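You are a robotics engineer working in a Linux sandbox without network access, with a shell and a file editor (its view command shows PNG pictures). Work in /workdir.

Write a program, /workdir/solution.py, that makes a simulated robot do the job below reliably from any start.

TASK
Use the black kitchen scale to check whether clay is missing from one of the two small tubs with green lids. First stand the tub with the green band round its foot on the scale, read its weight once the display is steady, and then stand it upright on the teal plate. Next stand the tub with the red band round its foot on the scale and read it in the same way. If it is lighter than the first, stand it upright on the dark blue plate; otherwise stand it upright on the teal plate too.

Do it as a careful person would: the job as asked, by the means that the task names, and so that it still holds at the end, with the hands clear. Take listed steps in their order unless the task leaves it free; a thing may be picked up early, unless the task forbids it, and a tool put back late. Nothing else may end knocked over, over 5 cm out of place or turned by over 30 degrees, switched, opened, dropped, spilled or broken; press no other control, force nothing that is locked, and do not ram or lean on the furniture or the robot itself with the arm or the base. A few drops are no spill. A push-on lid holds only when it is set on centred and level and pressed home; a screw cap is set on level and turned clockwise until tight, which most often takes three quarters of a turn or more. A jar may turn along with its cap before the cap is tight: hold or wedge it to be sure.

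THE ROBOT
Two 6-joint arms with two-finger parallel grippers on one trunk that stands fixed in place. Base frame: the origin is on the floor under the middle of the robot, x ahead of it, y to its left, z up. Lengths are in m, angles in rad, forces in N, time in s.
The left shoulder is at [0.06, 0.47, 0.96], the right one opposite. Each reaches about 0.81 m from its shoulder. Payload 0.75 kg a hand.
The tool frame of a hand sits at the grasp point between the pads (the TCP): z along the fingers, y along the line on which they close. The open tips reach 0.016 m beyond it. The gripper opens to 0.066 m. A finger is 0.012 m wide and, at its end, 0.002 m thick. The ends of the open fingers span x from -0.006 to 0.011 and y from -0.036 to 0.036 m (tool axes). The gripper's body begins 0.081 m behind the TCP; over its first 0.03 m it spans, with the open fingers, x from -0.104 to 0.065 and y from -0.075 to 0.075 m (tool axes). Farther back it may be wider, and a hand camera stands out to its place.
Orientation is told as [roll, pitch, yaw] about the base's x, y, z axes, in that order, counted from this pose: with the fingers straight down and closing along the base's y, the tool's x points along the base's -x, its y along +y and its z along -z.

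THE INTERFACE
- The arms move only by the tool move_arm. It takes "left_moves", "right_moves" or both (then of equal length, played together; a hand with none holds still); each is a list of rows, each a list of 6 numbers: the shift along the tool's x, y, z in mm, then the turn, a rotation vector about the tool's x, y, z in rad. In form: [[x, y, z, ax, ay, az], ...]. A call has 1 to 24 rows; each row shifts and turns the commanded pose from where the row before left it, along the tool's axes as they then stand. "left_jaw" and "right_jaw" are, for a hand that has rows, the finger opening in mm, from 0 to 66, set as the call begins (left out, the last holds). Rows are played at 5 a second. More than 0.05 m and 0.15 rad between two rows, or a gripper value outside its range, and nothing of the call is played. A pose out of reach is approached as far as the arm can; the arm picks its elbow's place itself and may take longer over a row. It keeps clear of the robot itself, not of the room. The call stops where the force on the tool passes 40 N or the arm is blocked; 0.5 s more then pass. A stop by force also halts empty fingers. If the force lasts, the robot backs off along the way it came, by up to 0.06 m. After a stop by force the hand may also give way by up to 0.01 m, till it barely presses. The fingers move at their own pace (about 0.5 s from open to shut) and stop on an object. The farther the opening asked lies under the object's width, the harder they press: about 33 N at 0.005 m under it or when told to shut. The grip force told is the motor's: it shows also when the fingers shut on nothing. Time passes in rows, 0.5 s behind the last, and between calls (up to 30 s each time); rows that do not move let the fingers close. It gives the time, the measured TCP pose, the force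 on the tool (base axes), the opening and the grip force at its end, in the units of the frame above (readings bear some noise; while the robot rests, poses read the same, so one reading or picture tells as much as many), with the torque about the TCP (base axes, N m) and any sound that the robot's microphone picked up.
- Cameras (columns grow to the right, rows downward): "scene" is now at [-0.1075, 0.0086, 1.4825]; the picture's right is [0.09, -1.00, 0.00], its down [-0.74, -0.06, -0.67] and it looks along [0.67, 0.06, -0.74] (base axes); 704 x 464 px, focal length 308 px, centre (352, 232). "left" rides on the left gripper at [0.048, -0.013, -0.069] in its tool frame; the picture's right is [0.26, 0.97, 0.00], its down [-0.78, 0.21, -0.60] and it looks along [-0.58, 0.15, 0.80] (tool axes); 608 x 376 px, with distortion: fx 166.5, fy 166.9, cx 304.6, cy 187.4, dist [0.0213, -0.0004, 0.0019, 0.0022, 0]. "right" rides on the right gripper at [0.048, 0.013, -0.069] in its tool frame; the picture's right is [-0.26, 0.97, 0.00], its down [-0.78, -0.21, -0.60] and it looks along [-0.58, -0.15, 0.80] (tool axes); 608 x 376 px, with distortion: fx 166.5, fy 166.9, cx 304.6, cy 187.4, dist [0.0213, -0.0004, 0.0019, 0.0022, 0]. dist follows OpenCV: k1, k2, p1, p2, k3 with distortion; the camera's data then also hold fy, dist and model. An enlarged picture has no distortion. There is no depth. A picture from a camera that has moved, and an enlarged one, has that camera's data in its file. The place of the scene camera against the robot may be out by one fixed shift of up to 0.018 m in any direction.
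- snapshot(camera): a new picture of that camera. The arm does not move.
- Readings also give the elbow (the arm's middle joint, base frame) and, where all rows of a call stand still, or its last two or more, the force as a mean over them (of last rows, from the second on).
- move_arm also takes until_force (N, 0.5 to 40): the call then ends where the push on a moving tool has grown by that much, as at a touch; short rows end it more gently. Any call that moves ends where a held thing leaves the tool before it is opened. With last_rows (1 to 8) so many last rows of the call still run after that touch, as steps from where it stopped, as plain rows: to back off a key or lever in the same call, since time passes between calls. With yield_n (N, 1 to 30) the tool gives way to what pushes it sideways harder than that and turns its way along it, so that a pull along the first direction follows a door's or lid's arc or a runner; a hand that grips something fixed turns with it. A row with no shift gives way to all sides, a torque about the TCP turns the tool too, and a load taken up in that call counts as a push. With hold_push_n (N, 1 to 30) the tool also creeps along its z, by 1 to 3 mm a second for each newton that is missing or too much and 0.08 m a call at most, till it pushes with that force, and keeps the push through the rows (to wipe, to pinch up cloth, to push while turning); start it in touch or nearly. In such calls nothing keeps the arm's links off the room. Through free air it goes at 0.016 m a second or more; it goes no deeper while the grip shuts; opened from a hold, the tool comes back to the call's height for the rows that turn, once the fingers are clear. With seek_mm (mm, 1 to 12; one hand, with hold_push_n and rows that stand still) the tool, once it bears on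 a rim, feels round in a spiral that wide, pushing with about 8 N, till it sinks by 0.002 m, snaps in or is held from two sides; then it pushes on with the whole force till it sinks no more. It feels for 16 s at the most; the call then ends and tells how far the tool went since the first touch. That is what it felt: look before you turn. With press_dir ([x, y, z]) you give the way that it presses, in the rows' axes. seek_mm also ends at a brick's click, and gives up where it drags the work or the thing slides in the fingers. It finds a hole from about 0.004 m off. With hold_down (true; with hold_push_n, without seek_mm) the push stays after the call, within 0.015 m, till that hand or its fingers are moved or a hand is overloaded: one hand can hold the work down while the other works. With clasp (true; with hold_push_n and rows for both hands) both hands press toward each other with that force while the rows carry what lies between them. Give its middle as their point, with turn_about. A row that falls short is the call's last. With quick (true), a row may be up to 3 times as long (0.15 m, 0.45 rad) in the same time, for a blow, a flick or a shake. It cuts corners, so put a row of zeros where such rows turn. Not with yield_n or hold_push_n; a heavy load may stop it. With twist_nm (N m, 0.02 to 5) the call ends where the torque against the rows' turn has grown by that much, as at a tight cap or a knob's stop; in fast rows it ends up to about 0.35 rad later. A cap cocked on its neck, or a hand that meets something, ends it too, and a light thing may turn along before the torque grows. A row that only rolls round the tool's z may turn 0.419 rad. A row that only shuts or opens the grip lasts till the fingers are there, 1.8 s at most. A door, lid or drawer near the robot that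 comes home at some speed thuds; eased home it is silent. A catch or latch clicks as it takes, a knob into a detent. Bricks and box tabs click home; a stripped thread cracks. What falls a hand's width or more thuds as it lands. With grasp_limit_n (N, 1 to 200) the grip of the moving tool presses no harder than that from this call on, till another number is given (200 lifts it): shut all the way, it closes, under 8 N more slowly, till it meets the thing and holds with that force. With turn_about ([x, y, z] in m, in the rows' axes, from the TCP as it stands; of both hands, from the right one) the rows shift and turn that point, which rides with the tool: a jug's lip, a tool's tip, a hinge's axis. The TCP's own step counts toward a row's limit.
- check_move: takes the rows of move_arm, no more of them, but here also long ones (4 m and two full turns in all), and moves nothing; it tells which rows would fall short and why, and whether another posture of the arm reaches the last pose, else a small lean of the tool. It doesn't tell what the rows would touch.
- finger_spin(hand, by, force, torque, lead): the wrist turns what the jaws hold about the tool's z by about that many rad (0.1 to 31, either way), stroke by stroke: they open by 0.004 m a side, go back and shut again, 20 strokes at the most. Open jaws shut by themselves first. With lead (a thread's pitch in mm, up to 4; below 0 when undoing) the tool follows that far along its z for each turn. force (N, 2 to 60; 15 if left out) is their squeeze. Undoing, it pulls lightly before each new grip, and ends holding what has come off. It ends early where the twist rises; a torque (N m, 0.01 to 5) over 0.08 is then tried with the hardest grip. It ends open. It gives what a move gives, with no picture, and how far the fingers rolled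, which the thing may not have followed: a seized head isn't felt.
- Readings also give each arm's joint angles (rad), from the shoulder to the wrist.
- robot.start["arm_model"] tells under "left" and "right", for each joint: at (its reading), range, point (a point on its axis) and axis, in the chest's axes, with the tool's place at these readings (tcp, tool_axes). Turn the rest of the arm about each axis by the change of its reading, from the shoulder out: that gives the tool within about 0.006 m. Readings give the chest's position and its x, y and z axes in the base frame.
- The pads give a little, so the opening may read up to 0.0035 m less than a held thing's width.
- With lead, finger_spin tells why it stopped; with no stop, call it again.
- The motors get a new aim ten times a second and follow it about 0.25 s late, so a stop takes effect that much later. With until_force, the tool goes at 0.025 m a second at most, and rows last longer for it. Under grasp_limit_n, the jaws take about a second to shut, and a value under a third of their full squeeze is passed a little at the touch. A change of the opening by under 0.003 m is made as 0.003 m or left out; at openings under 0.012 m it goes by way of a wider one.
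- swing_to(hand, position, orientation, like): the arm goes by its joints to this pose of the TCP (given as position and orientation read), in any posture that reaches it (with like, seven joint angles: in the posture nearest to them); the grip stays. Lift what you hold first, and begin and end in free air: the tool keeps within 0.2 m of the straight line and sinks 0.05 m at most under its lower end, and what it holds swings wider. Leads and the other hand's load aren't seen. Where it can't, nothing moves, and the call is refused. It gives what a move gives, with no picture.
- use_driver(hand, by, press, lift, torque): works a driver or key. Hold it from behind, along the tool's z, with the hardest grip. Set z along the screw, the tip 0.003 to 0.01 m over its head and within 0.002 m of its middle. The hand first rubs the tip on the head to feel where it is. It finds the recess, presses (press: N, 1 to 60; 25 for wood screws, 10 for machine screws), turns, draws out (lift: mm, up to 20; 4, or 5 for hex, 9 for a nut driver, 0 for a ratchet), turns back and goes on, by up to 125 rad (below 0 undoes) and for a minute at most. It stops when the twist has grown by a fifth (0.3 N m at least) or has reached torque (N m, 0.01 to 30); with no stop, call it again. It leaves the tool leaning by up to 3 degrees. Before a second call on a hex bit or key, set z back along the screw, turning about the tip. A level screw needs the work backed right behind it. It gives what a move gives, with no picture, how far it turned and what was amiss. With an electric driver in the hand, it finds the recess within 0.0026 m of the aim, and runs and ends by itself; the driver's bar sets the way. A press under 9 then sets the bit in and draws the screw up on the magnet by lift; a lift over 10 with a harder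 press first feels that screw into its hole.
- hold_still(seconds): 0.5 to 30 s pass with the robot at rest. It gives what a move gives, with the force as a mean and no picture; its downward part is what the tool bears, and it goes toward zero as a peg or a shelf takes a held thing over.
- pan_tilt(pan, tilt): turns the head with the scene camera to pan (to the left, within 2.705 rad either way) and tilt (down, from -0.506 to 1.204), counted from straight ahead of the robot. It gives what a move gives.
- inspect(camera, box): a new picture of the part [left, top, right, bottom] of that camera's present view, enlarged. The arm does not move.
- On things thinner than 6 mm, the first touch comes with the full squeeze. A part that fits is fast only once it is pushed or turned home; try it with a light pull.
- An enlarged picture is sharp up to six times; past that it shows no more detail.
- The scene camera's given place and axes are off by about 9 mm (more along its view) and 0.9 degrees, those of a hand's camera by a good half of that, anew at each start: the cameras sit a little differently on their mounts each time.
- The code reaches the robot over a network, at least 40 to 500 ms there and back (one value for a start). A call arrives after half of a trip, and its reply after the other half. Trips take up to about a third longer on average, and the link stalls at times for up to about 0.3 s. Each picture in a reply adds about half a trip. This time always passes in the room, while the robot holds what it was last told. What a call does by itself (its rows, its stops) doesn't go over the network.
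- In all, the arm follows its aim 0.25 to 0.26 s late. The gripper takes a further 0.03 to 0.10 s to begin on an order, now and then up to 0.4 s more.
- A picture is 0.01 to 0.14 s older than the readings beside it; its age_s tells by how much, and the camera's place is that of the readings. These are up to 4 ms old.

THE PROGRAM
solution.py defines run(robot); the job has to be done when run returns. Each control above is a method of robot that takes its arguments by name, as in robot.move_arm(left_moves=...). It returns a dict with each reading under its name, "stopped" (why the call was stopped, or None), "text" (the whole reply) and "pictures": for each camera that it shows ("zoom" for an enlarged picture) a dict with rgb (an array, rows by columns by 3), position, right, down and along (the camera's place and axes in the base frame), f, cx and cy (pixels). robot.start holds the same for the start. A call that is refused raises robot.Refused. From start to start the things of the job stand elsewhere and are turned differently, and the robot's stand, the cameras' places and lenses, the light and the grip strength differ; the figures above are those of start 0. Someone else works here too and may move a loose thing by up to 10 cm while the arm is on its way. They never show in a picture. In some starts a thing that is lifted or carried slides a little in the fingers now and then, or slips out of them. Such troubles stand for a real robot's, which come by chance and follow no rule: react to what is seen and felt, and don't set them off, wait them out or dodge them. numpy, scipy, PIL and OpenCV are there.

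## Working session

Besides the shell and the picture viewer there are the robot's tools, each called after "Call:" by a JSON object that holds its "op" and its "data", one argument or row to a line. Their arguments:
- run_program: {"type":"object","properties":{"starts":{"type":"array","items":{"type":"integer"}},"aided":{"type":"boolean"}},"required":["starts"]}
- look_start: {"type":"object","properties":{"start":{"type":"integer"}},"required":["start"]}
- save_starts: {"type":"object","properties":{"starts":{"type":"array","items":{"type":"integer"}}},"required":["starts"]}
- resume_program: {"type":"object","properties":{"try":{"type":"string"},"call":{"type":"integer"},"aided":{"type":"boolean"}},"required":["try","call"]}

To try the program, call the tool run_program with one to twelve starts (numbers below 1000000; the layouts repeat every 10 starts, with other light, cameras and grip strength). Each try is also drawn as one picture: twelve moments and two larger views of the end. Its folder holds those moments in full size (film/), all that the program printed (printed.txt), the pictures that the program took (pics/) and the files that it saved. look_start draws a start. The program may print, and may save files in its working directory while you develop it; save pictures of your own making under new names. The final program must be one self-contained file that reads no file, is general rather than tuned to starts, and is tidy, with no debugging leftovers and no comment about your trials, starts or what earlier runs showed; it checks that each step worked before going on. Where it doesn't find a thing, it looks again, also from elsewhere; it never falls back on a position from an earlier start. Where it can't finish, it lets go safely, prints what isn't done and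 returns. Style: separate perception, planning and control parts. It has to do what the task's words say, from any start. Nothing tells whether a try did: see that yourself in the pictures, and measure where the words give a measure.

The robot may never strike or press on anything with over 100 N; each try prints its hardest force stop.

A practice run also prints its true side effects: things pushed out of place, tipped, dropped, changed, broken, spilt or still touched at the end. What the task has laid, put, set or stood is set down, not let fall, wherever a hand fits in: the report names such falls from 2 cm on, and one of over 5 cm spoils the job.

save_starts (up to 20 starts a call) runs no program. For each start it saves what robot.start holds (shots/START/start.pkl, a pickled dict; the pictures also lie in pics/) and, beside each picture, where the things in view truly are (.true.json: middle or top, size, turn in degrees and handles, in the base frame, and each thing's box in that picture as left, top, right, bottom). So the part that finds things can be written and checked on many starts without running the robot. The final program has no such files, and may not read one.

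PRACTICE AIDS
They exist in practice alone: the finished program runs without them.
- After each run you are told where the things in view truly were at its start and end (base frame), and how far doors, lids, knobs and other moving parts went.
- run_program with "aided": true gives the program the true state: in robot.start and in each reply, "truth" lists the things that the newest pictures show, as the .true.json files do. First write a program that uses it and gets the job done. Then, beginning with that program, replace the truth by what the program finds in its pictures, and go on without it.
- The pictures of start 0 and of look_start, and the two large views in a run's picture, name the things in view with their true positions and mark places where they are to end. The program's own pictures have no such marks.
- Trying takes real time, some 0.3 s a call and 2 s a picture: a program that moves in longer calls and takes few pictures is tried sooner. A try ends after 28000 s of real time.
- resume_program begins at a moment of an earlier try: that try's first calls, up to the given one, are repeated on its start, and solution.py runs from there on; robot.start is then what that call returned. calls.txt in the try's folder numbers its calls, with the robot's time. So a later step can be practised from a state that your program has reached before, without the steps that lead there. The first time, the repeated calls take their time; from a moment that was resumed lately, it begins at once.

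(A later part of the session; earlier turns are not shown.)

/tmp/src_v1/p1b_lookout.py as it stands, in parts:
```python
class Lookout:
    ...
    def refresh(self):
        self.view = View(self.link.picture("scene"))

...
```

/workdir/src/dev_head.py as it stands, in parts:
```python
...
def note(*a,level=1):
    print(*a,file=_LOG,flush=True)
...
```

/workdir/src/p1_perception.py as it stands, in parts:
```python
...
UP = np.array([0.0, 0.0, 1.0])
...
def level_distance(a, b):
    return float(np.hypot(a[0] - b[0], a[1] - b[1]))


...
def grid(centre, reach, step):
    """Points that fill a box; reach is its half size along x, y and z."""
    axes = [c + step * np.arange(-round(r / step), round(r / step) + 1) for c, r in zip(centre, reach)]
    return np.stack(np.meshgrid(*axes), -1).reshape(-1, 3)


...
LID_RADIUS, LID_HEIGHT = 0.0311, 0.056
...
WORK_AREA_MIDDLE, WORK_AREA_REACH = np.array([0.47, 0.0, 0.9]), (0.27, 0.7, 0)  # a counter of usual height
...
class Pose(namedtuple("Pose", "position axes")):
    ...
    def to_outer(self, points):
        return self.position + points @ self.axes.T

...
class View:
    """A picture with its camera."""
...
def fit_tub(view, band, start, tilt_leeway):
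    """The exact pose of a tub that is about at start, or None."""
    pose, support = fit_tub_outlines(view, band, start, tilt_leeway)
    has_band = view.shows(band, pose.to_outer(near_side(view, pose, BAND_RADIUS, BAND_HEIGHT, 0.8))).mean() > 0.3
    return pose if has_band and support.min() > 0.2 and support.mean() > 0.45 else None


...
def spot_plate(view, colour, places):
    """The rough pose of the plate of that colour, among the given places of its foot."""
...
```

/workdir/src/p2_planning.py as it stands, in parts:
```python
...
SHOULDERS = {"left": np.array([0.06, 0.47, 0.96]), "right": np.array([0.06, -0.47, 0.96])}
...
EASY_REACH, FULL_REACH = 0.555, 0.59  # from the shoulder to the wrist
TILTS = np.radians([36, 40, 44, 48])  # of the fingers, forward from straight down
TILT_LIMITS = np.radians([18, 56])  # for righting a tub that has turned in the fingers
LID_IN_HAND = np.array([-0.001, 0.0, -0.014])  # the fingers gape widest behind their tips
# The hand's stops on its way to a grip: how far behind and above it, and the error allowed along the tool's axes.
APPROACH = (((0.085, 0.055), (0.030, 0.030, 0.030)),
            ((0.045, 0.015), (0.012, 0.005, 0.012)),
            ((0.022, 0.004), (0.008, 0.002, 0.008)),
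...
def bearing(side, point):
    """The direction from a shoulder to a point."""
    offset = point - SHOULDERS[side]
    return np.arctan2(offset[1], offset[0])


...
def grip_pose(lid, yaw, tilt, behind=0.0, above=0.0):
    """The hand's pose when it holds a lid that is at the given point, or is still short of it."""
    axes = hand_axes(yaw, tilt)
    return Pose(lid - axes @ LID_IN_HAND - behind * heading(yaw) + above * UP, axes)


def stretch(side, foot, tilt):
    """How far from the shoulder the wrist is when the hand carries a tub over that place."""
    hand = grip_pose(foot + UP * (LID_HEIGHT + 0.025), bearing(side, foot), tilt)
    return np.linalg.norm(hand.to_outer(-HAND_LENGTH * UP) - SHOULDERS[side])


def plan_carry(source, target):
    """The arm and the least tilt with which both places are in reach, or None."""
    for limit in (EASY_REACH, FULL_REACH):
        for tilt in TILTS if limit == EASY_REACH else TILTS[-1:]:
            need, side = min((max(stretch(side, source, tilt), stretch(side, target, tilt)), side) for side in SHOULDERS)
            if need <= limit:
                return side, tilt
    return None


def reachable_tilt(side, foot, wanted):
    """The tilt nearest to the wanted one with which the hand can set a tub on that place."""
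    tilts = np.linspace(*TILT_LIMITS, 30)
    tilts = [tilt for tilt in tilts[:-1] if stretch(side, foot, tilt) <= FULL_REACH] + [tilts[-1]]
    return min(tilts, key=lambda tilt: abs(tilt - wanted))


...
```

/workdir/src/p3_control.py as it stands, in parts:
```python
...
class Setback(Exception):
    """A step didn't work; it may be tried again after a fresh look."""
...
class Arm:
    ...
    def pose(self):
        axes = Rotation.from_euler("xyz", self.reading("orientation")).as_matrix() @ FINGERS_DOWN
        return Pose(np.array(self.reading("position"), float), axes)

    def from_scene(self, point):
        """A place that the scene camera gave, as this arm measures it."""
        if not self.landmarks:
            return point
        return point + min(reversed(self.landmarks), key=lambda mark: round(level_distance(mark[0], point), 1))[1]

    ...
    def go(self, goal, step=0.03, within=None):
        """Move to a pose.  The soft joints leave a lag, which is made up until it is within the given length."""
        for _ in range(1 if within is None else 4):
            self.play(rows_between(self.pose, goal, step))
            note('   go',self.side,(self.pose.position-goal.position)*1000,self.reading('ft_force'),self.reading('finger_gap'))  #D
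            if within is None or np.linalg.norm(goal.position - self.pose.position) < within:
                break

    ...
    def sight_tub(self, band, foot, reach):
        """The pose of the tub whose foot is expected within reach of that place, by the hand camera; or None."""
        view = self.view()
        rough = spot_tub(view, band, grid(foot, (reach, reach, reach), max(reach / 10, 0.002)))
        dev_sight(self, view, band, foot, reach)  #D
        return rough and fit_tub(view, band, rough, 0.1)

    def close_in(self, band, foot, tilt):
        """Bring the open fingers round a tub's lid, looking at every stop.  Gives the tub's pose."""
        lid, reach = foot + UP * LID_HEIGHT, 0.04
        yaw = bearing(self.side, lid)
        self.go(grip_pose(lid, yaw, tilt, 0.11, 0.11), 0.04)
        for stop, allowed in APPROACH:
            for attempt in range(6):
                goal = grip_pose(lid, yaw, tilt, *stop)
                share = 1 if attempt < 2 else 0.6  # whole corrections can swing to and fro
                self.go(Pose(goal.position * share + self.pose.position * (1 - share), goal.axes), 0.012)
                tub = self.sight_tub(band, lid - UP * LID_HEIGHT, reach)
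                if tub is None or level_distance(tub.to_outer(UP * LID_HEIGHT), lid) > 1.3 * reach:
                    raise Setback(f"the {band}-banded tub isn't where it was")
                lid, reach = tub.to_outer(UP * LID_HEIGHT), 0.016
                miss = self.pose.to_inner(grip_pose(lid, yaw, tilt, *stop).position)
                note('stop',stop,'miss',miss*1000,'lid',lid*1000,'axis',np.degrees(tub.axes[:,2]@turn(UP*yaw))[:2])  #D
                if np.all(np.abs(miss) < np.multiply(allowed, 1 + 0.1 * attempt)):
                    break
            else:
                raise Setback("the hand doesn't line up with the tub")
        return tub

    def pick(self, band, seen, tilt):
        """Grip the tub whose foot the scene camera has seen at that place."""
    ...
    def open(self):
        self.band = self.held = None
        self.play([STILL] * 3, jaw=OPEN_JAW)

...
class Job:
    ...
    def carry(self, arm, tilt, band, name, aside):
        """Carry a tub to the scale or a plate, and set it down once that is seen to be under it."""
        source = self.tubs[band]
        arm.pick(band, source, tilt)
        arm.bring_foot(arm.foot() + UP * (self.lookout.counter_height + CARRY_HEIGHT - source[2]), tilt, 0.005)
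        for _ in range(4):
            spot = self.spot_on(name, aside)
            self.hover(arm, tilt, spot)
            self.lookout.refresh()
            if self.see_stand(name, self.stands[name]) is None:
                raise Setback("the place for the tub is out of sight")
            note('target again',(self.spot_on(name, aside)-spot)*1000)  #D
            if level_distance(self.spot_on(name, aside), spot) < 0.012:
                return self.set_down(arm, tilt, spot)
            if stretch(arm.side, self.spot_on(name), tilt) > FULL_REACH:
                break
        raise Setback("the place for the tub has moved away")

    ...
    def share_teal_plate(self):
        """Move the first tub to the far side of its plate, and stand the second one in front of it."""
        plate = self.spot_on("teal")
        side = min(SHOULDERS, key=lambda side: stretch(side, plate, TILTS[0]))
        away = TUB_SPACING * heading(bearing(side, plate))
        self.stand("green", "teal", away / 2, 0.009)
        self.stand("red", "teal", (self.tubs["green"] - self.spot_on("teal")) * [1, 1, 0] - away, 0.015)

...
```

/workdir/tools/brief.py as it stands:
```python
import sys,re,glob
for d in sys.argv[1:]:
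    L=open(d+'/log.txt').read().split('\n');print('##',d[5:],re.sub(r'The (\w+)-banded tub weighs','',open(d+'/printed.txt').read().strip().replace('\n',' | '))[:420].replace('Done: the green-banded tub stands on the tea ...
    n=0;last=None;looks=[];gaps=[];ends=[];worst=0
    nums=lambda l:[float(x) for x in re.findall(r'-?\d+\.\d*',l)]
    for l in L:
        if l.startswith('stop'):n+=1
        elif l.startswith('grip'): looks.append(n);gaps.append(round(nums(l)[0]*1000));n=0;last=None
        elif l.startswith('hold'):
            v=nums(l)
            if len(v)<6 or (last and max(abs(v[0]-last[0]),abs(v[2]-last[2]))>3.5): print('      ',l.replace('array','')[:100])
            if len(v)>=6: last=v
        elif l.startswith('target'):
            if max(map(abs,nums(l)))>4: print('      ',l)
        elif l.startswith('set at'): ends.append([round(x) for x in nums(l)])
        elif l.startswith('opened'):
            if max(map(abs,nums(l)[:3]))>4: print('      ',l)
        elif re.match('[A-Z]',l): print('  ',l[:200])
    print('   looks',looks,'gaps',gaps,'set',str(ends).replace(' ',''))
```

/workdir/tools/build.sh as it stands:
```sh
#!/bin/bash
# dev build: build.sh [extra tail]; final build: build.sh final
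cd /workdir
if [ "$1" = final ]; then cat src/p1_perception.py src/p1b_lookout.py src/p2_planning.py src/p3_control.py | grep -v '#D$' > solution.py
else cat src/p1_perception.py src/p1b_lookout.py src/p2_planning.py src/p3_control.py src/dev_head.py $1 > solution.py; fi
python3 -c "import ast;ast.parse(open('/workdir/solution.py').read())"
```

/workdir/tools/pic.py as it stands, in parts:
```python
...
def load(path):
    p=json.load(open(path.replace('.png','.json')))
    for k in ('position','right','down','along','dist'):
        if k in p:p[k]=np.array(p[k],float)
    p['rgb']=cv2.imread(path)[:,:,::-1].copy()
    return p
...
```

Call:
{"op": "run_program", "data": {
  "starts": [40,41,44,46,47]
}}

```text
start 40: the program ran to its end; ended at 390 s after 270 calls; force stops 0; side effects: none; picture: runs/013_start40/film.png
truly, at the start (base frame, m): modelling clay tub middle [0.38, 0.19, 0.929], turned 90.0 degrees; kitchen scale pan top [0.43, 0.012, 0.918], turned -180.0 degrees; side plate middle [0.375, 0.369, 0.911], turned -5.0 degrees; modelling clay tub middle [0.38, -0.12, 0.929], turned 90.0 degrees; side plate middle [0.43, -0.25, 0.911], turned 90.0 degrees; lid middle [0.38, -0.12, 0.956], turned 90.0 degrees; lid middle [0.38, 0.19, 0.956], turned 90.0 degrees; kitchen scale tare button middle [0.375, 0.116, 0.919], slid to -0.0 (shut 0.0, open 0.002); kitchen scale middle [0.43, 0.03, 0.909], turned -180.0 degrees; rice cooker heat dial middle [0.583, 0.11, 0.952], turned to 210.0 degrees (shut 210.0, open 0.0); slow cooker heat dial middle [0.583, -0.32, 0.952], turned to 210.0 degrees (shut 210.0, open 0.0); utensil drawer middle [0.531, -0.078, 0.745], slid to 0.0 (shut 0.0, open 0.39)
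truly, at the end (base frame, m): modelling clay tub middle [0.373, 0.37, 0.934], turned 109.0 degrees; kitchen scale pan top [0.43, 0.012, 0.918], turned -180.0 degrees; side plate middle [0.375, 0.369, 0.911], turned -5.0 degrees; modelling clay tub middle [0.432, -0.251, 0.934], turned 71.0 degrees; side plate middle [0.43, -0.25, 0.911], turned 90.0 degrees; crust crumb middle [0.395, -0.58, 0.903], turned 165.0 degrees; lid middle [0.373, 0.37, 0.961], turned 109.0 degrees; crust crumb middle [0.41, -0.625, 0.903], turned 50.0 degrees; crust crumb middle [0.44, -0.6, 0.903], turned 100.0 degrees; sponge middle [0.41, 0.67, 0.916]; side plate middle [0.435, -0.45, 0.911], turned 90.0 degrees; crust crumb middle [0.455, -0.64, 0.903], turned -140.0 degrees; stirring stick middle [0.366, -0.75, 0.904], turned 90.0 degrees; stand mixer beater middle [0.6, 0.52, 1.031], turned to 0.0 degrees (shut 0.0, open 180.0); mixer bowl middle [0.6, 0.502, 1.016], turned -90.0 degrees; cereal bowl middle [0.41, 0.82, 0.929], turned 90.0 degrees
truly, parts that move: kitchen scale tare button slides from 0 (shut) to 2 (open) mm: -0 at the start, -0 to -0 on the way, -0 at the end; rice cooker heat dial turns from 210 (shut) to 0 (open) degrees: 210 at the start, 210 to 210 on the way, 210 at the end; slow cooker heat dial turns from 210 (shut) to 0 (open) degrees: 210 at the start, 210 to 210 on the way, 210 at the end; utensil drawer slides from 0 (shut) to 390 (open) mm: 0 at the start, 0 to 0 on the way, 0 at the end; stand mixer head turns from 0 (shut) to 50 (open) degrees: -0 at the start, -0 to -0 on the way, -0 at the end; stand mixer beater turns from 0 (shut) to 180 (open) degrees: 0 at the start, 0 to 0 on the way, 0 at the end; left top counter drawer slides from 0 (shut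) to 390 (open) mm: 0 at the start, 0 to 0 on the way, 0 at the end; gadget drawer slides from 0 (shut) to 390 (open) mm: 0 at the start, 0 to 0 on the way, 0 at the end
Looking again, because the green-banded tub isn't where it was.
Looking again, because injected slip.
The green-banded tub weighs 106 g.
The red-banded tub weighs 36 g.
Done: the green-banded tub stands on the teal plate, and the red-banded one on the blue plate.

start 41: the program ran to its end; ended at 296 s after 292 calls; force stops 0; side effects: none; picture: runs/013_start41/film.png
truly, at the start (base frame, m): modelling clay tub middle [0.38, 0.24, 0.929], turned 90.0 degrees; kitchen scale pan top [0.43, 0.062, 0.918], turned -180.0 degrees; side plate middle [0.385, 0.463, 0.911], turned 5.0 degrees; modelling clay tub middle [0.38, -0.07, 0.929], turned 90.0 degrees; side plate middle [0.43, -0.2, 0.911], turned 90.0 degrees; lid middle [0.38, -0.07, 0.956], turned 90.0 degrees; lid middle [0.38, 0.24, 0.956], turned 90.0 degrees; kitchen scale tare button middle [0.375, 0.166, 0.919], slid to -0.0 (shut 0.0, open 0.002); kitchen scale middle [0.43, 0.08, 0.909], turned -180.0 degrees; rice cooker heat dial middle [0.583, 0.16, 0.952], turned to 210.0 degrees (shut 210.0, open 0.0); slow cooker heat dial middle [0.583, -0.27, 0.952], turned to 210.0 degrees (shut 210.0, open 0.0); rice cooker lid middle [0.713, 0.16, 1.115], turned -90.0 degrees; side plate middle [0.435, -0.4, 0.911], turned 90.0 degrees; stand mixer beater middle [0.6, 0.57, 1.031], turned to 0.0 degrees (shut 0.0, open 180.0); mixer bowl middle [0.6, 0.552, 1.016], turned -90.0 degrees; rice cooker middle [0.713, 0.16, 0.995], turned -90.0 degrees
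truly, at the end (base frame, m): modelling clay tub middle [0.39, 0.471, 0.934], turned 128.0 degrees; kitchen scale pan top [0.43, 0.062, 0.918], turned -180.0 degrees; side plate middle [0.385, 0.463, 0.911], turned 5.0 degrees; modelling clay tub middle [0.433, -0.202, 0.934], turned 52.0 degrees; side plate middle [0.43, -0.2, 0.911], turned 90.0 degrees; lid middle [0.39, 0.471, 0.961], turned 128.0 degrees; crust crumb middle [0.395, -0.53, 0.903], turned 165.0 degrees; crust crumb middle [0.41, -0.575, 0.903], turned 50.0 degrees; crust crumb middle [0.44, -0.55, 0.903], turned 100.0 degrees; crust crumb middle [0.455, -0.59, 0.903], turned -140.0 degrees; stirring stick middle [0.366, -0.7, 0.904], turned 90.0 degrees; side plate middle [0.435, -0.4, 0.911], turned 90.0 degrees; sponge middle [0.41, 0.72, 0.916]; cereal bowl middle [0.45, -0.75, 0.929], turned 90.0 degrees; stand mixer beater middle [0.6, 0.57, 1.031], turned to 0.0 degrees (shut 0.0, open 180.0); mixer bowl middle [0.6, 0.552, 1.016], turned -90.0 degrees
truly, parts that move: kitchen scale tare button slides from 0 (shut) to 2 (open) mm: -0 at the start, -0 to -0 on the way, -0 at the end; rice cooker heat dial turns from 210 (shut) to 0 (open) degrees: 210 at the start, 210 to 210 on the way, 210 at the end; slow cooker heat dial turns from 210 (shut) to 0 (open) degrees: 210 at the start, 210 to 210 on the way, 210 at the end; stand mixer beater turns from 0 (shut) to 180 (open) degrees: 0 at the start, 0 to 0 on the way, 0 at the end; stand mixer head turns from 0 (shut) to 50 (open) degrees: -0 at the start, -0 to -0 on the way, -0 at the end; utensil drawer slides from 0 (shut) to 390 (open) mm: 0 at the start, 0 to 0 on the way, 0 at the end; left top counter drawer slides from 0 (shut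) to 390 (open) mm: 0 at the start, 0 to 0 on the way, 0 at the end; sandwich press plate turns from 0 (shut) to 100 (open) degrees: -0 at the start, -0 to -0 on the way, -0 at the end
The green-banded tub weighs 106 g.
Looking again, because the red-banded tub isn't where it was.
Looking again, because injected slip.
The red-banded tub weighs 36 g.
Done: the green-banded tub stands on the teal plate, and the red-banded one on the blue plate.

start 44: the program ran to its end; ended at 242 s after 236 calls; force stops 0; side effects: none; picture: runs/013_start44/film.png
truly, at the start (base frame, m): modelling clay tub middle [0.43, 0.19, 0.929], turned 90.0 degrees; kitchen scale pan top [0.48, 0.012, 0.918], turned -180.0 degrees; side plate middle [0.419, 0.384, 0.911], turned -89.0 degrees; modelling clay tub middle [0.43, -0.12, 0.929], turned 90.0 degrees; side plate middle [0.48, -0.25, 0.911], turned 90.0 degrees; lid middle [0.43, -0.12, 0.956], turned 90.0 degrees; cereal bowl middle [0.46, 0.82, 0.929], turned 90.0 degrees; sponge middle [0.46, 0.67, 0.916]; kitchen scale middle [0.48, 0.03, 0.909], turned -180.0 degrees; kitchen scale tare button middle [0.425, 0.116, 0.919], slid to -0.0 (shut 0.0, open 0.002); lid middle [0.43, 0.19, 0.956], turned 90.0 degrees; measuring jug middle [0.47, 1.03, 0.972], turned -90.0 degrees; blender speed dial middle [0.667, 0.87, 0.985], turned to 0.0 degrees (shut 0.0, open 120.0); stand mixer beater middle [0.65, 0.52, 1.031], turned to -0.0 degrees (shut 0.0, open 180.0); rice cooker heat dial middle [0.633, 0.11, 0.952], turned to 210.0 degrees (shut 210.0, open 0.0); mixer bowl middle [0.65, 0.502, 1.016], turned -90.0 degrees
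truly, at the end (base frame, m): modelling clay tub middle [0.42, 0.386, 0.934], turned 109.0 degrees; kitchen scale pan top [0.48, 0.012, 0.918], turned -180.0 degrees; side plate middle [0.419, 0.384, 0.911], turned -89.0 degrees; modelling clay tub middle [0.485, -0.253, 0.934], turned 73.0 degrees; side plate middle [0.48, -0.25, 0.911], turned 90.0 degrees; lid middle [0.42, 0.386, 0.961], turned 109.0 degrees; crust crumb middle [0.445, -0.58, 0.903], turned 165.0 degrees; crust crumb middle [0.46, -0.625, 0.903], turned 50.0 degrees; sponge middle [0.46, 0.67, 0.916]; crust crumb middle [0.49, -0.6, 0.903], turned 100.0 degrees; side plate middle [0.485, -0.45, 0.911], turned 90.0 degrees; crust crumb middle [0.505, -0.64, 0.903], turned -140.0 degrees; stirring stick middle [0.416, -0.75, 0.904], turned 90.0 degrees; cereal bowl middle [0.46, 0.82, 0.929], turned 90.0 degrees; stand mixer beater middle [0.65, 0.52, 1.031], turned to -0.0 degrees (shut 0.0, open 180.0); cereal bowl middle [0.5, -0.8, 0.929], turned 90.0 degrees
truly, parts that move: kitchen scale tare button slides from 0 (shut) to 2 (open) mm: -0 at the start, -0 to -0 on the way, -0 at the end; blender speed dial turns from 0 (shut) to 120 (open) degrees: 0 at the start, 0 to 0 on the way, 0 at the end; stand mixer beater turns from 0 (shut) to 180 (open) degrees: -0 at the start, -0 to -0 on the way, -0 at the end; rice cooker heat dial turns from 210 (shut) to 0 (open) degrees: 210 at the start, 210 to 210 on the way, 210 at the end; stand mixer head turns from 0 (shut) to 50 (open) degrees: -0 at the start, -0 to -0 on the way, -0 at the end; dishwasher start button slides from 0 (shut) to 2 (open) mm: -0 at the start, -0 to -0 on the way, -0 at the end; utensil drawer slides from 0 (shut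) to 390 (open) mm: 0 at the start, 0 to 0 on the way, 0 at the end; left top counter drawer slides from 0 (shut) to 390 (open) mm: 0 at the start, 0 to 0 on the way, 0 at the end
Looking again, because injected slip.
The green-banded tub weighs 106 g.
The red-banded tub weighs 36 g.
Done: the green-banded tub stands on the teal plate, and the red-banded one on the blue plate.

start 46: the program ran to its end; ended at 385 s after 281 calls; force stops 0; side effects: none; picture: runs/013_start46/film.png
truly, at the start (base frame, m): modelling clay tub middle [0.43, 0.24, 0.929], turned 90.0 degrees; kitchen scale pan top [0.48, 0.062, 0.918], turned 180.0 degrees; side plate middle [0.43, 0.434, 0.911], turned -176.0 degrees; modelling clay tub middle [0.43, -0.07, 0.929], turned 90.0 degrees; side plate middle [0.48, -0.2, 0.911], turned 90.0 degrees; lid middle [0.43, -0.07, 0.956], turned 90.0 degrees; lid middle [0.43, 0.24, 0.956], turned 90.0 degrees; kitchen scale tare button middle [0.425, 0.166, 0.919], slid to -0.0 (shut 0.0, open 0.002); kitchen scale middle [0.48, 0.08, 0.909], turned 180.0 degrees; rice cooker heat dial middle [0.633, 0.16, 0.952], turned to 210.0 degrees (shut 210.0, open 0.0); slow cooker heat dial middle [0.633, -0.27, 0.952], turned to 210.0 degrees (shut 210.0, open 0.0); side plate middle [0.485, -0.4, 0.911], turned 90.0 degrees
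truly, at the end (base frame, m): modelling clay tub middle [0.43, 0.437, 0.934], turned 117.0 degrees; kitchen scale pan top [0.48, 0.062, 0.918], turned -180.0 degrees; side plate middle [0.43, 0.434, 0.911], turned -176.0 degrees; modelling clay tub middle [0.478, -0.204, 0.934], turned 83.0 degrees; side plate middle [0.48, -0.2, 0.911], turned 90.0 degrees; lid middle [0.43, 0.437, 0.961], turned 117.0 degrees; crust crumb middle [0.445, -0.53, 0.903], turned 165.0 degrees; crust crumb middle [0.46, -0.575, 0.903], turned 50.0 degrees; crust crumb middle [0.49, -0.55, 0.903], turned 100.0 degrees; stirring stick middle [0.416, -0.7, 0.904], turned 90.0 degrees; crust crumb middle [0.505, -0.59, 0.903], turned -140.0 degrees; side plate middle [0.485, -0.4, 0.911], turned 90.0 degrees; sponge middle [0.46, 0.72, 0.916]; cereal bowl middle [0.5, -0.75, 0.929], turned 90.0 degrees; stand mixer beater middle [0.65, 0.57, 1.031], turned to 0.0 degrees (shut 0.0, open 180.0); mixer bowl middle [0.65, 0.552, 1.016], turned -90.0 degrees
truly, parts that move: kitchen scale tare button slides from 0 (shut) to 2 (open) mm: -0 at the start, -0 to -0 on the way, -0 at the end; rice cooker heat dial turns from 210 (shut) to 0 (open) degrees: 210 at the start, 210 to 210 on the way, 210 at the end; slow cooker heat dial turns from 210 (shut) to 0 (open) degrees: 210 at the start, 210 to 210 on the way, 210 at the end; stand mixer beater turns from 0 (shut) to 180 (open) degrees: 0 at the start, 0 to 0 on the way, 0 at the end; dishwasher start button slides from 0 (shut) to 2 (open) mm: -0 at the start, -0 to -0 on the way, -0 at the end; utensil drawer slides from 0 (shut) to 390 (open) mm: 0 at the start, 0 to 0 on the way, 0 at the end; left top counter drawer slides from 0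 (shut) to 390 (open) mm: 0 at the start, 0 to 0 on the way, 0 at the end; gadget drawer slides from 0 (shut) to 390 (open) mm: 0 at the start, 0 to 0 on the way, 0 at the end
The green-banded tub weighs 106 g.
Looking again, because injected slip.
Looking again, because the green-banded tub isn't where it was.
The red-banded tub weighs 36 g.
Done: the green-banded tub stands on the teal plate, and the red-banded one on the blue plate.

start 47: the program ran to its end; ended at 314 s after 325 calls; force stops 0; side effects: none; picture: runs/013_start47/film.png
truly, at the start (base frame, m): modelling clay tub middle [0.38, 0.19, 0.929], turned 90.0 degrees; kitchen scale pan top [0.43, 0.012, 0.918], turned 180.0 degrees; side plate middle [0.379, 0.355, 0.911], turned 94.0 degrees; modelling clay tub middle [0.38, -0.12, 0.929], turned 90.0 degrees; side plate middle [0.43, -0.25, 0.911], turned 90.0 degrees; lid middle [0.38, -0.12, 0.956], turned 90.0 degrees; lid middle [0.38, 0.19, 0.956], turned 90.0 degrees; kitchen scale tare button middle [0.375, 0.116, 0.919], slid to -0.0 (shut 0.0, open 0.002); kitchen scale middle [0.43, 0.03, 0.909], turned 180.0 degrees; rice cooker heat dial middle [0.583, 0.11, 0.952], turned to 210.0 degrees (shut 210.0, open 0.0); slow cooker heat dial middle [0.583, -0.32, 0.952], turned to 210.0 degrees (shut 210.0, open 0.0); utensil drawer middle [0.531, -0.078, 0.745], slid to 0.0 (shut 0.0, open 0.39)
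truly, at the end (base frame, m): modelling clay tub middle [0.377, 0.356, 0.934], turned 124.0 degrees; kitchen scale pan top [0.43, 0.012, 0.918], turned 180.0 degrees; side plate middle [0.379, 0.355, 0.911], turned 94.0 degrees; modelling clay tub middle [0.499, -0.198, 0.934], turned 76.0 degrees; side plate middle [0.495, -0.192, 0.911], turned 90.0 degrees; crust crumb middle [0.395, -0.58, 0.903], turned 165.0 degrees; crust crumb middle [0.41, -0.625, 0.903], turned 50.0 degrees; lid middle [0.377, 0.356, 0.961], turned 124.0 degrees; sponge middle [0.41, 0.67, 0.916]; crust crumb middle [0.44, -0.6, 0.903], turned 100.0 degrees; side plate middle [0.435, -0.45, 0.911], turned 90.0 degrees; crust crumb middle [0.455, -0.64, 0.903], turned -140.0 degrees; stirring stick middle [0.366, -0.75, 0.904], turned 90.0 degrees; stand mixer beater middle [0.6, 0.52, 1.031], turned to 0.0 degrees (shut 0.0, open 180.0); mixer bowl middle [0.6, 0.502, 1.016], turned -90.0 degrees; cereal bowl middle [0.45, -0.8, 0.929], turned 90.0 degrees
truly, parts that move: kitchen scale tare button slides from 0 (shut) to 2 (open) mm: -0 at the start, -0 to -0 on the way, -0 at the end; rice cooker heat dial turns from 210 (shut) to 0 (open) degrees: 210 at the start, 210 to 210 on the way, 210 at the end; slow cooker heat dial turns from 210 (shut) to 0 (open) degrees: 210 at the start, 210 to 210 on the way, 210 at the end; utensil drawer slides from 0 (shut) to 390 (open) mm: 0 at the start, 0 to 0 on the way, 0 at the end; stand mixer head turns from 0 (shut) to 50 (open) degrees: -0 at the start, -0 to -0 on the way, -0 at the end; stand mixer beater turns from 0 (shut) to 180 (open) degrees: 0 at the start, 0 to 0 on the way, 0 at the end; left top counter drawer slides from 0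 (shut) to 390 (open) mm: 0 at the start, 0 to 0 on the way, 0 at the end; gadget drawer slides from 0 (shut) to 390 (open) mm: 0 at the start, 0 to 0 on the way, 0 at the end
The green-banded tub weighs 106 g.
Looking again, because injected slip.
Looking again, because the red-banded tub isn't where it was.
The red-banded tub weighs 36 g.
Done: the green-banded tub stands on the teal plate, and the red-banded one on the blue plate.
```

```bash
cd /workdir; python3 tools/brief.py runs/013_* | cut -c1-150
```

```text
## 013_start40 Looking again, because the green-banded tub isn't where it was. | Looking again, because injected slip. |  106 g. |  36 g. | Done blue 
   INJECT tub belief [-75.2 -40.4   0. ]
   SETBACK the green-banded tub isn't where it was
   INJECT stand belief scale [-57.9 -56.6   0. ]
   INJECT slip at [365.7  91.5 935.7]
   INJECT gap 0.0659
   SETBACK injected slip
   looks [5, 5, 5, 5, 5] gaps [57, 58, 58, 58, 58] set [[1,0,3],[-1,0,0],[0,2,0],[2,0,4]]
## 013_start41  106 g. | Looking again, because the red-banded tub isn't where it was. | Looking again, because injected slip. |  36 g. | Done blue pl
   INJECT stand belief teal [-28.6  61.5   0. ]
       target again [ 29.4 -60.8  -0.8]
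   INJECT tub belief [-76.2  12.8   0. ]
   SETBACK the red-banded tub isn't where it was
   INJECT slip at [386.4 -63.5 930.7]
   INJECT gap 0.0
   SETBACK injected slip
   looks [6, 6, 6, 6, 5] gaps [57, 58, 58, 58, 58] set [[2,-4,3],[2,1,-4],[3,-1,0],[2,0,2]]
## 013_start44 Looking again, because injected slip. |  106 g. |  36 g. | Done blue plate.
   INJECT stand belief scale [-35.3 -38.1   0. ]
       target again [36.8 38.4 -0.6]
   INJECT slip at [488.3  15.2 920.8]
   INJECT gap 0.066
   SETBACK injected slip
   INJECT tub belief [-10.5  43.2   0. ]
   looks [5, 6, 5, 5] gaps [58, 58, 58, 58] set [[0,-1,1],[2,3,2],[1,0,-1]]
## 013_start46  106 g. | Looking again, because injected slip. | Looking again, because the green-banded tub isn't where it was. |  36 g. | Done blue 
   INJECT slip at [437.7 404.3 939.2]
   INJECT gap 0.0
   SETBACK injected slip
   INJECT tub belief [-40.3 -52.9   0. ]
   SETBACK the green-banded tub isn't where it was
   INJECT stand belief teal [  8.5 -58.    0. ]
       target again [-7.8 58.5 -0.8]
   looks [5, 5, 5, 5, 6] gaps [58, 58, 58, 58, 58] set [[1,-2,2],[0,0,2],[3,-1,-1],[0,-1,3]]
## 013_start47  106 g. | Looking again, because injected slip. | Looking again, because the red-banded tub isn't where it was. |  36 g. | Done blue pl
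   INJECT stand belief teal [-53.2  63.7   0. ]
   INJECT slip at [357.6 292.1 942.8]
   INJECT gap 0.063
   SETBACK injected slip
       hold (([ 5.9, -0.1,  7.1]), ([-2.9,  2.9])) 0.063
   INJECT tub belief [ 7.  80.4  0. ]
   SETBACK the red-banded tub isn't where it was
   looks [6, 5, 5, 5, 7] gaps [58, 58, 58, 58, 58] set [[2,-4,0],[1,-4,0],[-1,0,1],[0,1,5],[0,0,0]]
```

```bash
cd /workdir; grep '====\|SETBACK\|target' runs/013_start47/log.txt | cut -c1-120; cat > /tmp/t6.py <<'EOF'
import sys,glob,json;sys.path[:0]=['/workdir/src']
from p1_perception import *
d=sys.argv[1]
calls=open(d+'/calls.txt').read().split('\n')
for f in sorted(glob.glob(d+'/pics/*_scene.png')):
    p=json.load(open(f[:-3]+'json'));p['rgb']=cv2.imread(f)[...,::-1]
    v=View(p);r=spot_plate(v,'blue',grid(WORK_AREA_MIDDLE,WORK_AREA_REACH,0.005))
    print(f[-13:-10],r and r.position.round(3),end=' | ')
EOF
python3 /tmp/t6.py runs/013_start47
```

```text
==== green scale tub [395.8 183.2 899.9] to spot [-54.6 178.7 -18.3] lean 0.5 t 10.5
target again [-0.4 -0.1  0.1]
==== green scale tub [448.3   2.5 919.9] to spot [-2.  -1.7  1.7] lean 0.8 t 58.7
==== green teal tub [448.5   2.5 919.8] to spot [  51.7 -346.7   17.2] lean 0.8 t 64.7
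SETBACK injected slip
==== green teal tub [448.1   4.3 920.1] to spot [  51.2 -344.9   17.6] lean 0.8 t 134.7
target again [ 0.6  0.4 -0.6]
==== green teal tub [392.5 348.4 905.4] to spot [-4.4 -1.   3. ] lean 0.4 t 191.6
==== red scale tub [ 393.8 -127.5  902.4] to spot [ -56.5 -132.   -15.6] lean 0.8 t 191.6
SETBACK the red-banded tub isn't where it was
==== red scale tub [ 393.6 -127.5  902.6] to spot [ -56.5 -131.9  -15.7] lean 0.8 t 205.9
target again [ 0.5  0.1 -0.3]
==== red scale tub [454.9   3.4 919.6] to spot [ 4.8 -1.1  1.5] lean 0.7 t 252.0
==== red blue tub [454.9   3.4 919.7] to spot [-53.8 204.1  11.9] lean 0.7 t 258.2
target again [-0.1  0.   0.1]
==== red blue tub [ 512.  -205.7  908.8] to spot [ 3.2 -5.   1.1] lean 0.8 t 312.7
==== green teal tub [392.5 348.5 905.4] to spot [-4.4 -1.   3. ] lean 0.5 t 312.7
000 [ 0.445 -0.26   0.9  ] | 010 [ 0.445 -0.265  0.9  ] | 014 [ 0.445 -0.265  0.9  ] | 051 [ 0.445 -0.265  0.9  ] | 068 [ 0.445 -0.265  0.9  ] | 077 [ 0.445 -0.265  0.9  ] | 160 [ 0.445 -0.265  0.9  ] | 206 [ 0.445 -0.265  0.9  ] | 225 [ 0.445 -0.265  0.9  ] | 228 [ 0.445 -0.265  0.9  ] | 239 [ 0.445 -0.265  0.9  ] | 270 [ 0.515 -0.205  0.9  ] | 286 [ 0.51  -0.205  0.9  ] | 294 [ 0.51  -0.205  0.9  ] | 332 [ 0.505 -0.2    0.9  ] | 351 [ 0.51  -0.205  0.9  ] | 354 [ 0.51  -0.205  0.9  ] | 
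```

```bash
cd /workdir; python3 - <<'EOF'
s=open('src/p3_control.py').read()
a=s.index("    def close_in(self");b=s.index("        for stop, allowed in APPROACH:")
s=s[:a]+'''    def draw_near(self, seen, tilt):
        """Bring the hand to its first stop, well clear of a tub that the scene camera has seen at that place."""
        lid = self.from_scene(seen) + UP * LID_HEIGHT
        self.go(grip_pose(lid, bearing(self.side, lid), tilt, *STAND_OFF), 0.04)
        self.go(grip_pose(lid, bearing(self.side, lid), tilt, *APPROACH[0][0]), 0.012)

    def close_in(self, band, foot, tilt):
        """Bring the open fingers round a tub's lid, looking at every stop.  Gives the tub's pose."""
        lid = self.sight_tub(band, foot, 0.04).to_outer(UP * LID_HEIGHT)
        yaw = bearing(self.side, lid)
'''+s[b:]
s=s.replace("        for stop, allowed in APPROACH:","        for stop, allowed in APPROACH:")
s=s.replace('''                tub = self.sight_tub(band, lid - UP * LID_HEIGHT, reach)
                if tub is None or level_distance(tub.to_outer(UP * LID_HEIGHT), lid) > 1.3 * reach:
                    raise Setback(f"the {band}-banded tub isn't where it was")
                lid, reach = tub.to_outer(UP * LID_HEIGHT), 0.016
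''','''                tub = self.sight_tub(band, lid - UP * LID_HEIGHT, 0.016)
                lid = tub.to_outer(UP * LID_HEIGHT)
''')
s=s.replace('''        """The pose of the tub whose foot is expected within reach of that place, by the hand camera; or None."""''','''        """The pose of the tub whose foot is expected within reach of that place, by the hand camera."""''')
s=s.replace('''        return rough and fit_tub(view, band, rough, 0.1)
''','''        tub = rough and fit_tub(view, band, rough, 0.1)
        if tub is None or np.abs(tub.to_outer(UP * LID_HEIGHT) - UP * LID_HEIGHT - foot).max() > reach:
            raise Setback(f"the {band}-banded tub isn't where it was")
        return tub
''')
s=s.replace("*APPROACH[0][0])","*FIRST_STOP)").replace("self.sight_tub(band, foot, 0.04)","self.sight_tub(band, foot, 0.05)")
s=s.replace('''        arm.pick(band, source, tilt)
''','''        arm.draw_near(source, tilt)
        self.lookout.refresh()
        tub = self.lookout.tub(band)
        note('again',tub and (tub.position-source)*1000)  #D
        if tub is not None and level_distance(tub.position, source) > 0.012:
            raise Setback(f"the {band}-banded tub has been moved")
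        arm.pick(band, source, tilt)
''')
open('src/p3_control.py','w').write(s)
s=open('src/p2_planning.py').read()
s=s.replace('''# The hand's stops on its way to a grip: how far behind and above it, and the error allowed along the tool's axes.
APPROACH = (((0.085, 0.055), (0.030, 0.030, 0.030)),
            ((0.045,''','''# The hand's stops on its way to a grip, by how far behind and above it they lie.  The near ones come
# with the error that is allowed there along the tool's axes.
STAND_OFF, FIRST_STOP = (0.11, 0.11), (0.085, 0.055)
APPROACH = (((0.045,''')
s=s.replace('''TILTS = np.radians([36, 40, 44, 48])  # of the fingers, forward from straight down
''','''# Tilts of the fingers, forward from straight down, each with the stretch up to which it is chosen.
TILTS = ((0.63, EASY_REACH), (0.70, EASY_REACH), (0.77, EASY_REACH), (0.84, FULL_REACH), (0.91, FULL_REACH),
         (0.98, FULL_REACH))
''').replace("TILT_LIMITS = np.radians([18, 56])","TILT_LIMITS = (0.3, 0.98)")
a=s.index("    for limit in (EASY_REACH");b=s.index("def reachable_tilt")
s=s[:a]+'''    for tilt, limit in TILTS:
        need, side = min((max(stretch(side, source, tilt), stretch(side, target, tilt)), side) for side in SHOULDERS)
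        if need <= limit:
            return side, tilt
    return None


'''+s[b:]
open('src/p2_planning.py','w').write(s)
s=open('src/p3_control.py').read()
s=s.replace("side = min(SHOULDERS, key=lambda side: stretch(side, plate, TILTS[0]))","side = min(SHOULDERS, key=lambda side: level_distance(SHOULDERS[side], plate))")
open('src/p3_control.py','w').write(s)
s=open('tools/brief.py').read()
s=s.replace("        elif l.startswith('target'):","        elif l.startswith('again'):\n            if 'None' in l or max(map(abs,nums(l)))>4: print('      ',l)\n        elif l.startswith('target'):")
open('tools/brief.py','w').write(s)
EOF
cat > src/dev_teal.py <<'EOF'
def dev_plate(p): return 'teal'
_run=run
def run(robot):
    global TILTS
    if robot.start['left_position'][0]*1e4%2>=1 or True:
        pass
    _run(robot)
EOF
echo "def dev_plate(p): return 'teal'" > src/dev_teal.py; echo "TILTS=TILTS[-1:]" > src/dev_tilt.py; tools/build.sh src/dev_teal.py
```

```text
(no output)
```

Call:
{"op": "run_program", "data": {
  "starts": [48,51]
}}

```text
start 48: the program ran to its end; ended at 255 s after 300 calls; force stops 0; side effects: none; picture: runs/014_start48/film.png
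truly, at the start (base frame, m): modelling clay tub middle [0.43, 0.19, 0.929], turned 90.0 degrees; kitchen scale pan top [0.48, 0.012, 0.918], turned 180.0 degrees; side plate middle [0.48, 0.33, 0.911], turned 90.0 degrees; modelling clay tub middle [0.43, -0.12, 0.929], turned 90.0 degrees; side plate middle [0.48, -0.25, 0.911], turned 90.0 degrees; lid middle [0.43, -0.12, 0.956], turned 90.0 degrees; lid middle [0.43, 0.19, 0.956], turned 90.0 degrees; kitchen scale tare button middle [0.425, 0.116, 0.919], slid to -0.0 (shut 0.0, open 0.002); kitchen scale middle [0.48, 0.03, 0.909], turned 180.0 degrees; rice cooker heat dial middle [0.633, 0.11, 0.952], turned to 210.0 degrees (shut 210.0, open 0.0); slow cooker heat dial middle [0.633, -0.32, 0.952], turned to 210.0 degrees (shut 210.0, open 0.0); side plate middle [0.485, -0.45, 0.911], turned 90.0 degrees
truly, at the end (base frame, m): modelling clay tub middle [0.509, 0.322, 0.934], turned 107.0 degrees; kitchen scale pan top [0.48, 0.012, 0.918], turned -180.0 degrees; side plate middle [0.48, 0.33, 0.911], turned 90.0 degrees; modelling clay tub middle [0.449, 0.341, 0.935], turned 127.0 degrees; side plate middle [0.48, -0.25, 0.911], turned 90.0 degrees; crust crumb middle [0.445, -0.58, 0.903], turned 165.0 degrees; crust crumb middle [0.46, -0.625, 0.903], turned 50.0 degrees; sponge middle [0.46, 0.67, 0.916]; crust crumb middle [0.49, -0.6, 0.903], turned 100.0 degrees; side plate middle [0.485, -0.45, 0.911], turned 90.0 degrees; lid middle [0.448, 0.341, 0.962], turned 127.0 degrees; crust crumb middle [0.505, -0.64, 0.903], turned -140.0 degrees; stirring stick middle [0.416, -0.75, 0.904], turned 90.0 degrees; lid middle [0.509, 0.322, 0.961], turned 107.0 degrees; stand mixer beater middle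 [0.65, 0.52, 1.031], turned to 0.0 degrees (shut 0.0, open 180.0); cereal bowl middle [0.46, 0.82, 0.929], turned 90.0 degrees
truly, parts that move: kitchen scale tare button slides from 0 (shut) to 2 (open) mm: -0 at the start, -0 to -0 on the way, -0 at the end; rice cooker heat dial turns from 210 (shut) to 0 (open) degrees: 210 at the start, 210 to 210 on the way, 210 at the end; slow cooker heat dial turns from 210 (shut) to 0 (open) degrees: 210 at the start, 210 to 210 on the way, 210 at the end; stand mixer beater turns from 0 (shut) to 180 (open) degrees: 0 at the start, 0 to 0 on the way, 0 at the end; stand mixer head turns from 0 (shut) to 50 (open) degrees: -0 at the start, -0 to -0 on the way, -0 at the end; dishwasher start button slides from 0 (shut) to 2 (open) mm: -0 at the start, -0 to -0 on the way, -0 at the end; utensil drawer slides from 0 (shut) to 390 (open) mm: 0 at the start, 0 to 0 on the way, 0 at the end; left top counter drawer slides from 0 (shut) to 390 (open) mm: 0 at the start, 0 to 0 on the way, 0 at the end
The green-banded tub weighs 106 g.
The red-banded tub weighs 36 g.
Done: the green-banded tub stands on the teal plate, and the red-banded one on the teal plate.

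start 51: the program ran to its end; ended at 381 s after 311 calls; force stops 0; side effects: none; picture: runs/014_start51/film.png
truly, at the start (base frame, m): modelling clay tub middle [0.38, 0.24, 0.929], turned 90.0 degrees; kitchen scale pan top [0.43, 0.062, 0.918], turned 180.0 degrees; side plate middle [0.385, 0.463, 0.911], turned 5.0 degrees; modelling clay tub middle [0.38, -0.07, 0.929], turned 90.0 degrees; side plate middle [0.43, -0.2, 0.911], turned 90.0 degrees; lid middle [0.38, -0.07, 0.956], turned 90.0 degrees; lid middle [0.38, 0.24, 0.956], turned 90.0 degrees; kitchen scale tare button middle [0.375, 0.166, 0.919], slid to -0.0 (shut 0.0, open 0.002); kitchen scale middle [0.43, 0.08, 0.909], turned 180.0 degrees; rice cooker heat dial middle [0.583, 0.16, 0.952], turned to 210.0 degrees (shut 210.0, open 0.0); slow cooker heat dial middle [0.583, -0.27, 0.952], turned to 210.0 degrees (shut 210.0, open 0.0); rice cooker lid middle [0.713, 0.16, 1.115], turned -90.0 degrees; side plate middle [0.435, -0.4, 0.911], turned 90.0 degrees; utensil drawer middle [0.531, -0.028, 0.745], slid to 0.0 (shut 0.0, open 0.39); rice cooker middle [0.713, 0.16, 0.995], turned -90.0 degrees
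truly, at the end (base frame, m): modelling clay tub middle [0.416, 0.464, 0.934], turned 126.0 degrees; kitchen scale pan top [0.43, 0.062, 0.918], turned 180.0 degrees; side plate middle [0.385, 0.463, 0.911], turned 4.0 degrees; modelling clay tub middle [0.353, 0.468, 0.934], turned 144.0 degrees; side plate middle [0.43, -0.2, 0.911], turned 90.0 degrees; lid middle [0.352, 0.469, 0.962], turned 144.0 degrees; lid middle [0.416, 0.464, 0.961], turned 126.0 degrees; crust crumb middle [0.395, -0.53, 0.903], turned 165.0 degrees; crust crumb middle [0.41, -0.575, 0.903], turned 50.0 degrees; crust crumb middle [0.44, -0.55, 0.903], turned 100.0 degrees; crust crumb middle [0.455, -0.59, 0.903], turned -140.0 degrees; stirring stick middle [0.366, -0.7, 0.904], turned 90.0 degrees; side plate middle [0.435, -0.4, 0.911], turned 90.0 degrees; sponge middle [0.41, 0.72, 0.916]; cereal bowl middle [0.45, -0.75, 0.929], turned 90.0 degrees; stand mixer beater middle [0.6, 0.57, 1.031], turned to 0.0 degrees (shut 0.0, open 180.0)
truly, parts that move: kitchen scale tare button slides from 0 (shut) to 2 (open) mm: -0 at the start, -0 to -0 on the way, -0 at the end; rice cooker heat dial turns from 210 (shut) to 0 (open) degrees: 210 at the start, 210 to 210 on the way, 210 at the end; slow cooker heat dial turns from 210 (shut) to 0 (open) degrees: 210 at the start, 210 to 210 on the way, 210 at the end; utensil drawer slides from 0 (shut) to 390 (open) mm: 0 at the start, 0 to 0 on the way, 0 at the end; stand mixer beater turns from 0 (shut) to 180 (open) degrees: 0 at the start, 0 to 0 on the way, 0 at the end; stand mixer head turns from 0 (shut) to 50 (open) degrees: -0 at the start, -0 to -0 on the way, -0 at the end; left top counter drawer slides from 0 (shut) to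 390 (open) mm: 0 at the start, 0 to 0 on the way, 0 at the end
The green-banded tub weighs 106 g.
The red-banded tub weighs 36 g.
Done: the green-banded tub stands on the teal plate, and the red-banded one on the teal plate.
```

```bash
cd /workdir; python3 tools/brief.py runs/014_* | cut -c1-150; grep -h '==== .* teal' runs/014_*/log.txt | cut -c1-100
```

```text
## 014_start48  106 g. |  36 g. | Done teal plate.
   looks [5, 5, 4, 5, 4] gaps [58, 58, 58, 58, 58] set [[2,-4,1],[2,0,2],[1,2,2],[-2,2,6],[2,-1,8]]
## 014_start51  106 g. |  36 g. | Done teal plate.
   looks [5, 5, 4, 5, 5] gaps [58, 58, 58, 58, 58] set [[1,-4,0],[1,1,1],[2,0,2],[-5,0,5],[0,0,8]]
==== green teal tub [482.7  -5.6 906.4] to spot [   3.  -326.6   12.5] lean 0.7 t 61.3
==== green teal tub [478.3 319.4 896.9] to spot [-1.6 -1.6  3.1] lean 0.8 t 114.3
==== green teal tub [477.8 319.1 897.3] to spot [-34.6   9.6   3.4] lean 0.8 t 163.2
==== green teal tub [505.5 311.  895.7] to spot [-6.9  1.5  1.7] lean 0.8 t 202.0
==== red teal tub [485.4   0.3 906.5] to spot [  45.1 -333.7   12.4] lean 0.7 t 202.0
==== red teal tub [446.9 329.1 899.1] to spot [ 6.5 -5.1  5.3] lean 2.2 t 253.7
==== green teal tub [504.8 310.6 896.5] to spot [ 25.1 -10.5   2.7] lean 0.8 t 253.7
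==== green teal tub [426.4  44.5 924.1] to spot [  45.8 -408.1   17.8] lean 1.2 t 89.2
==== green teal tub [385.6 460.1 908.1] to spot [4.4 7.1 2.4] lean 1.2 t 170.0
==== green teal tub [385.6 460.1 908.1] to spot [-29.9   8.9   2.2] lean 1.3 t 241.7
==== green teal tub [408.  451.1 910. ] to spot [-7.4  0.2  4. ] lean 1.3 t 294.0
==== red teal tub [430.3  50.7 923.8] to spot [  91.1 -404.2   17.8] lean 1.2 t 294.0
==== red teal tub [348.3 455.9 908.5] to spot [9.5 1.2 2.3] lean 3.1 t 377.4
==== green teal tub [409.8 451.6 909.5] to spot [29.2 -1.1  3.3] lean 1.5 t 377.4
```

```bash
cd /workdir; tools/build.sh src/dev_tilt.py; rm -rf runs/00[2-8]_*/pics
```

```text
(no output)
```

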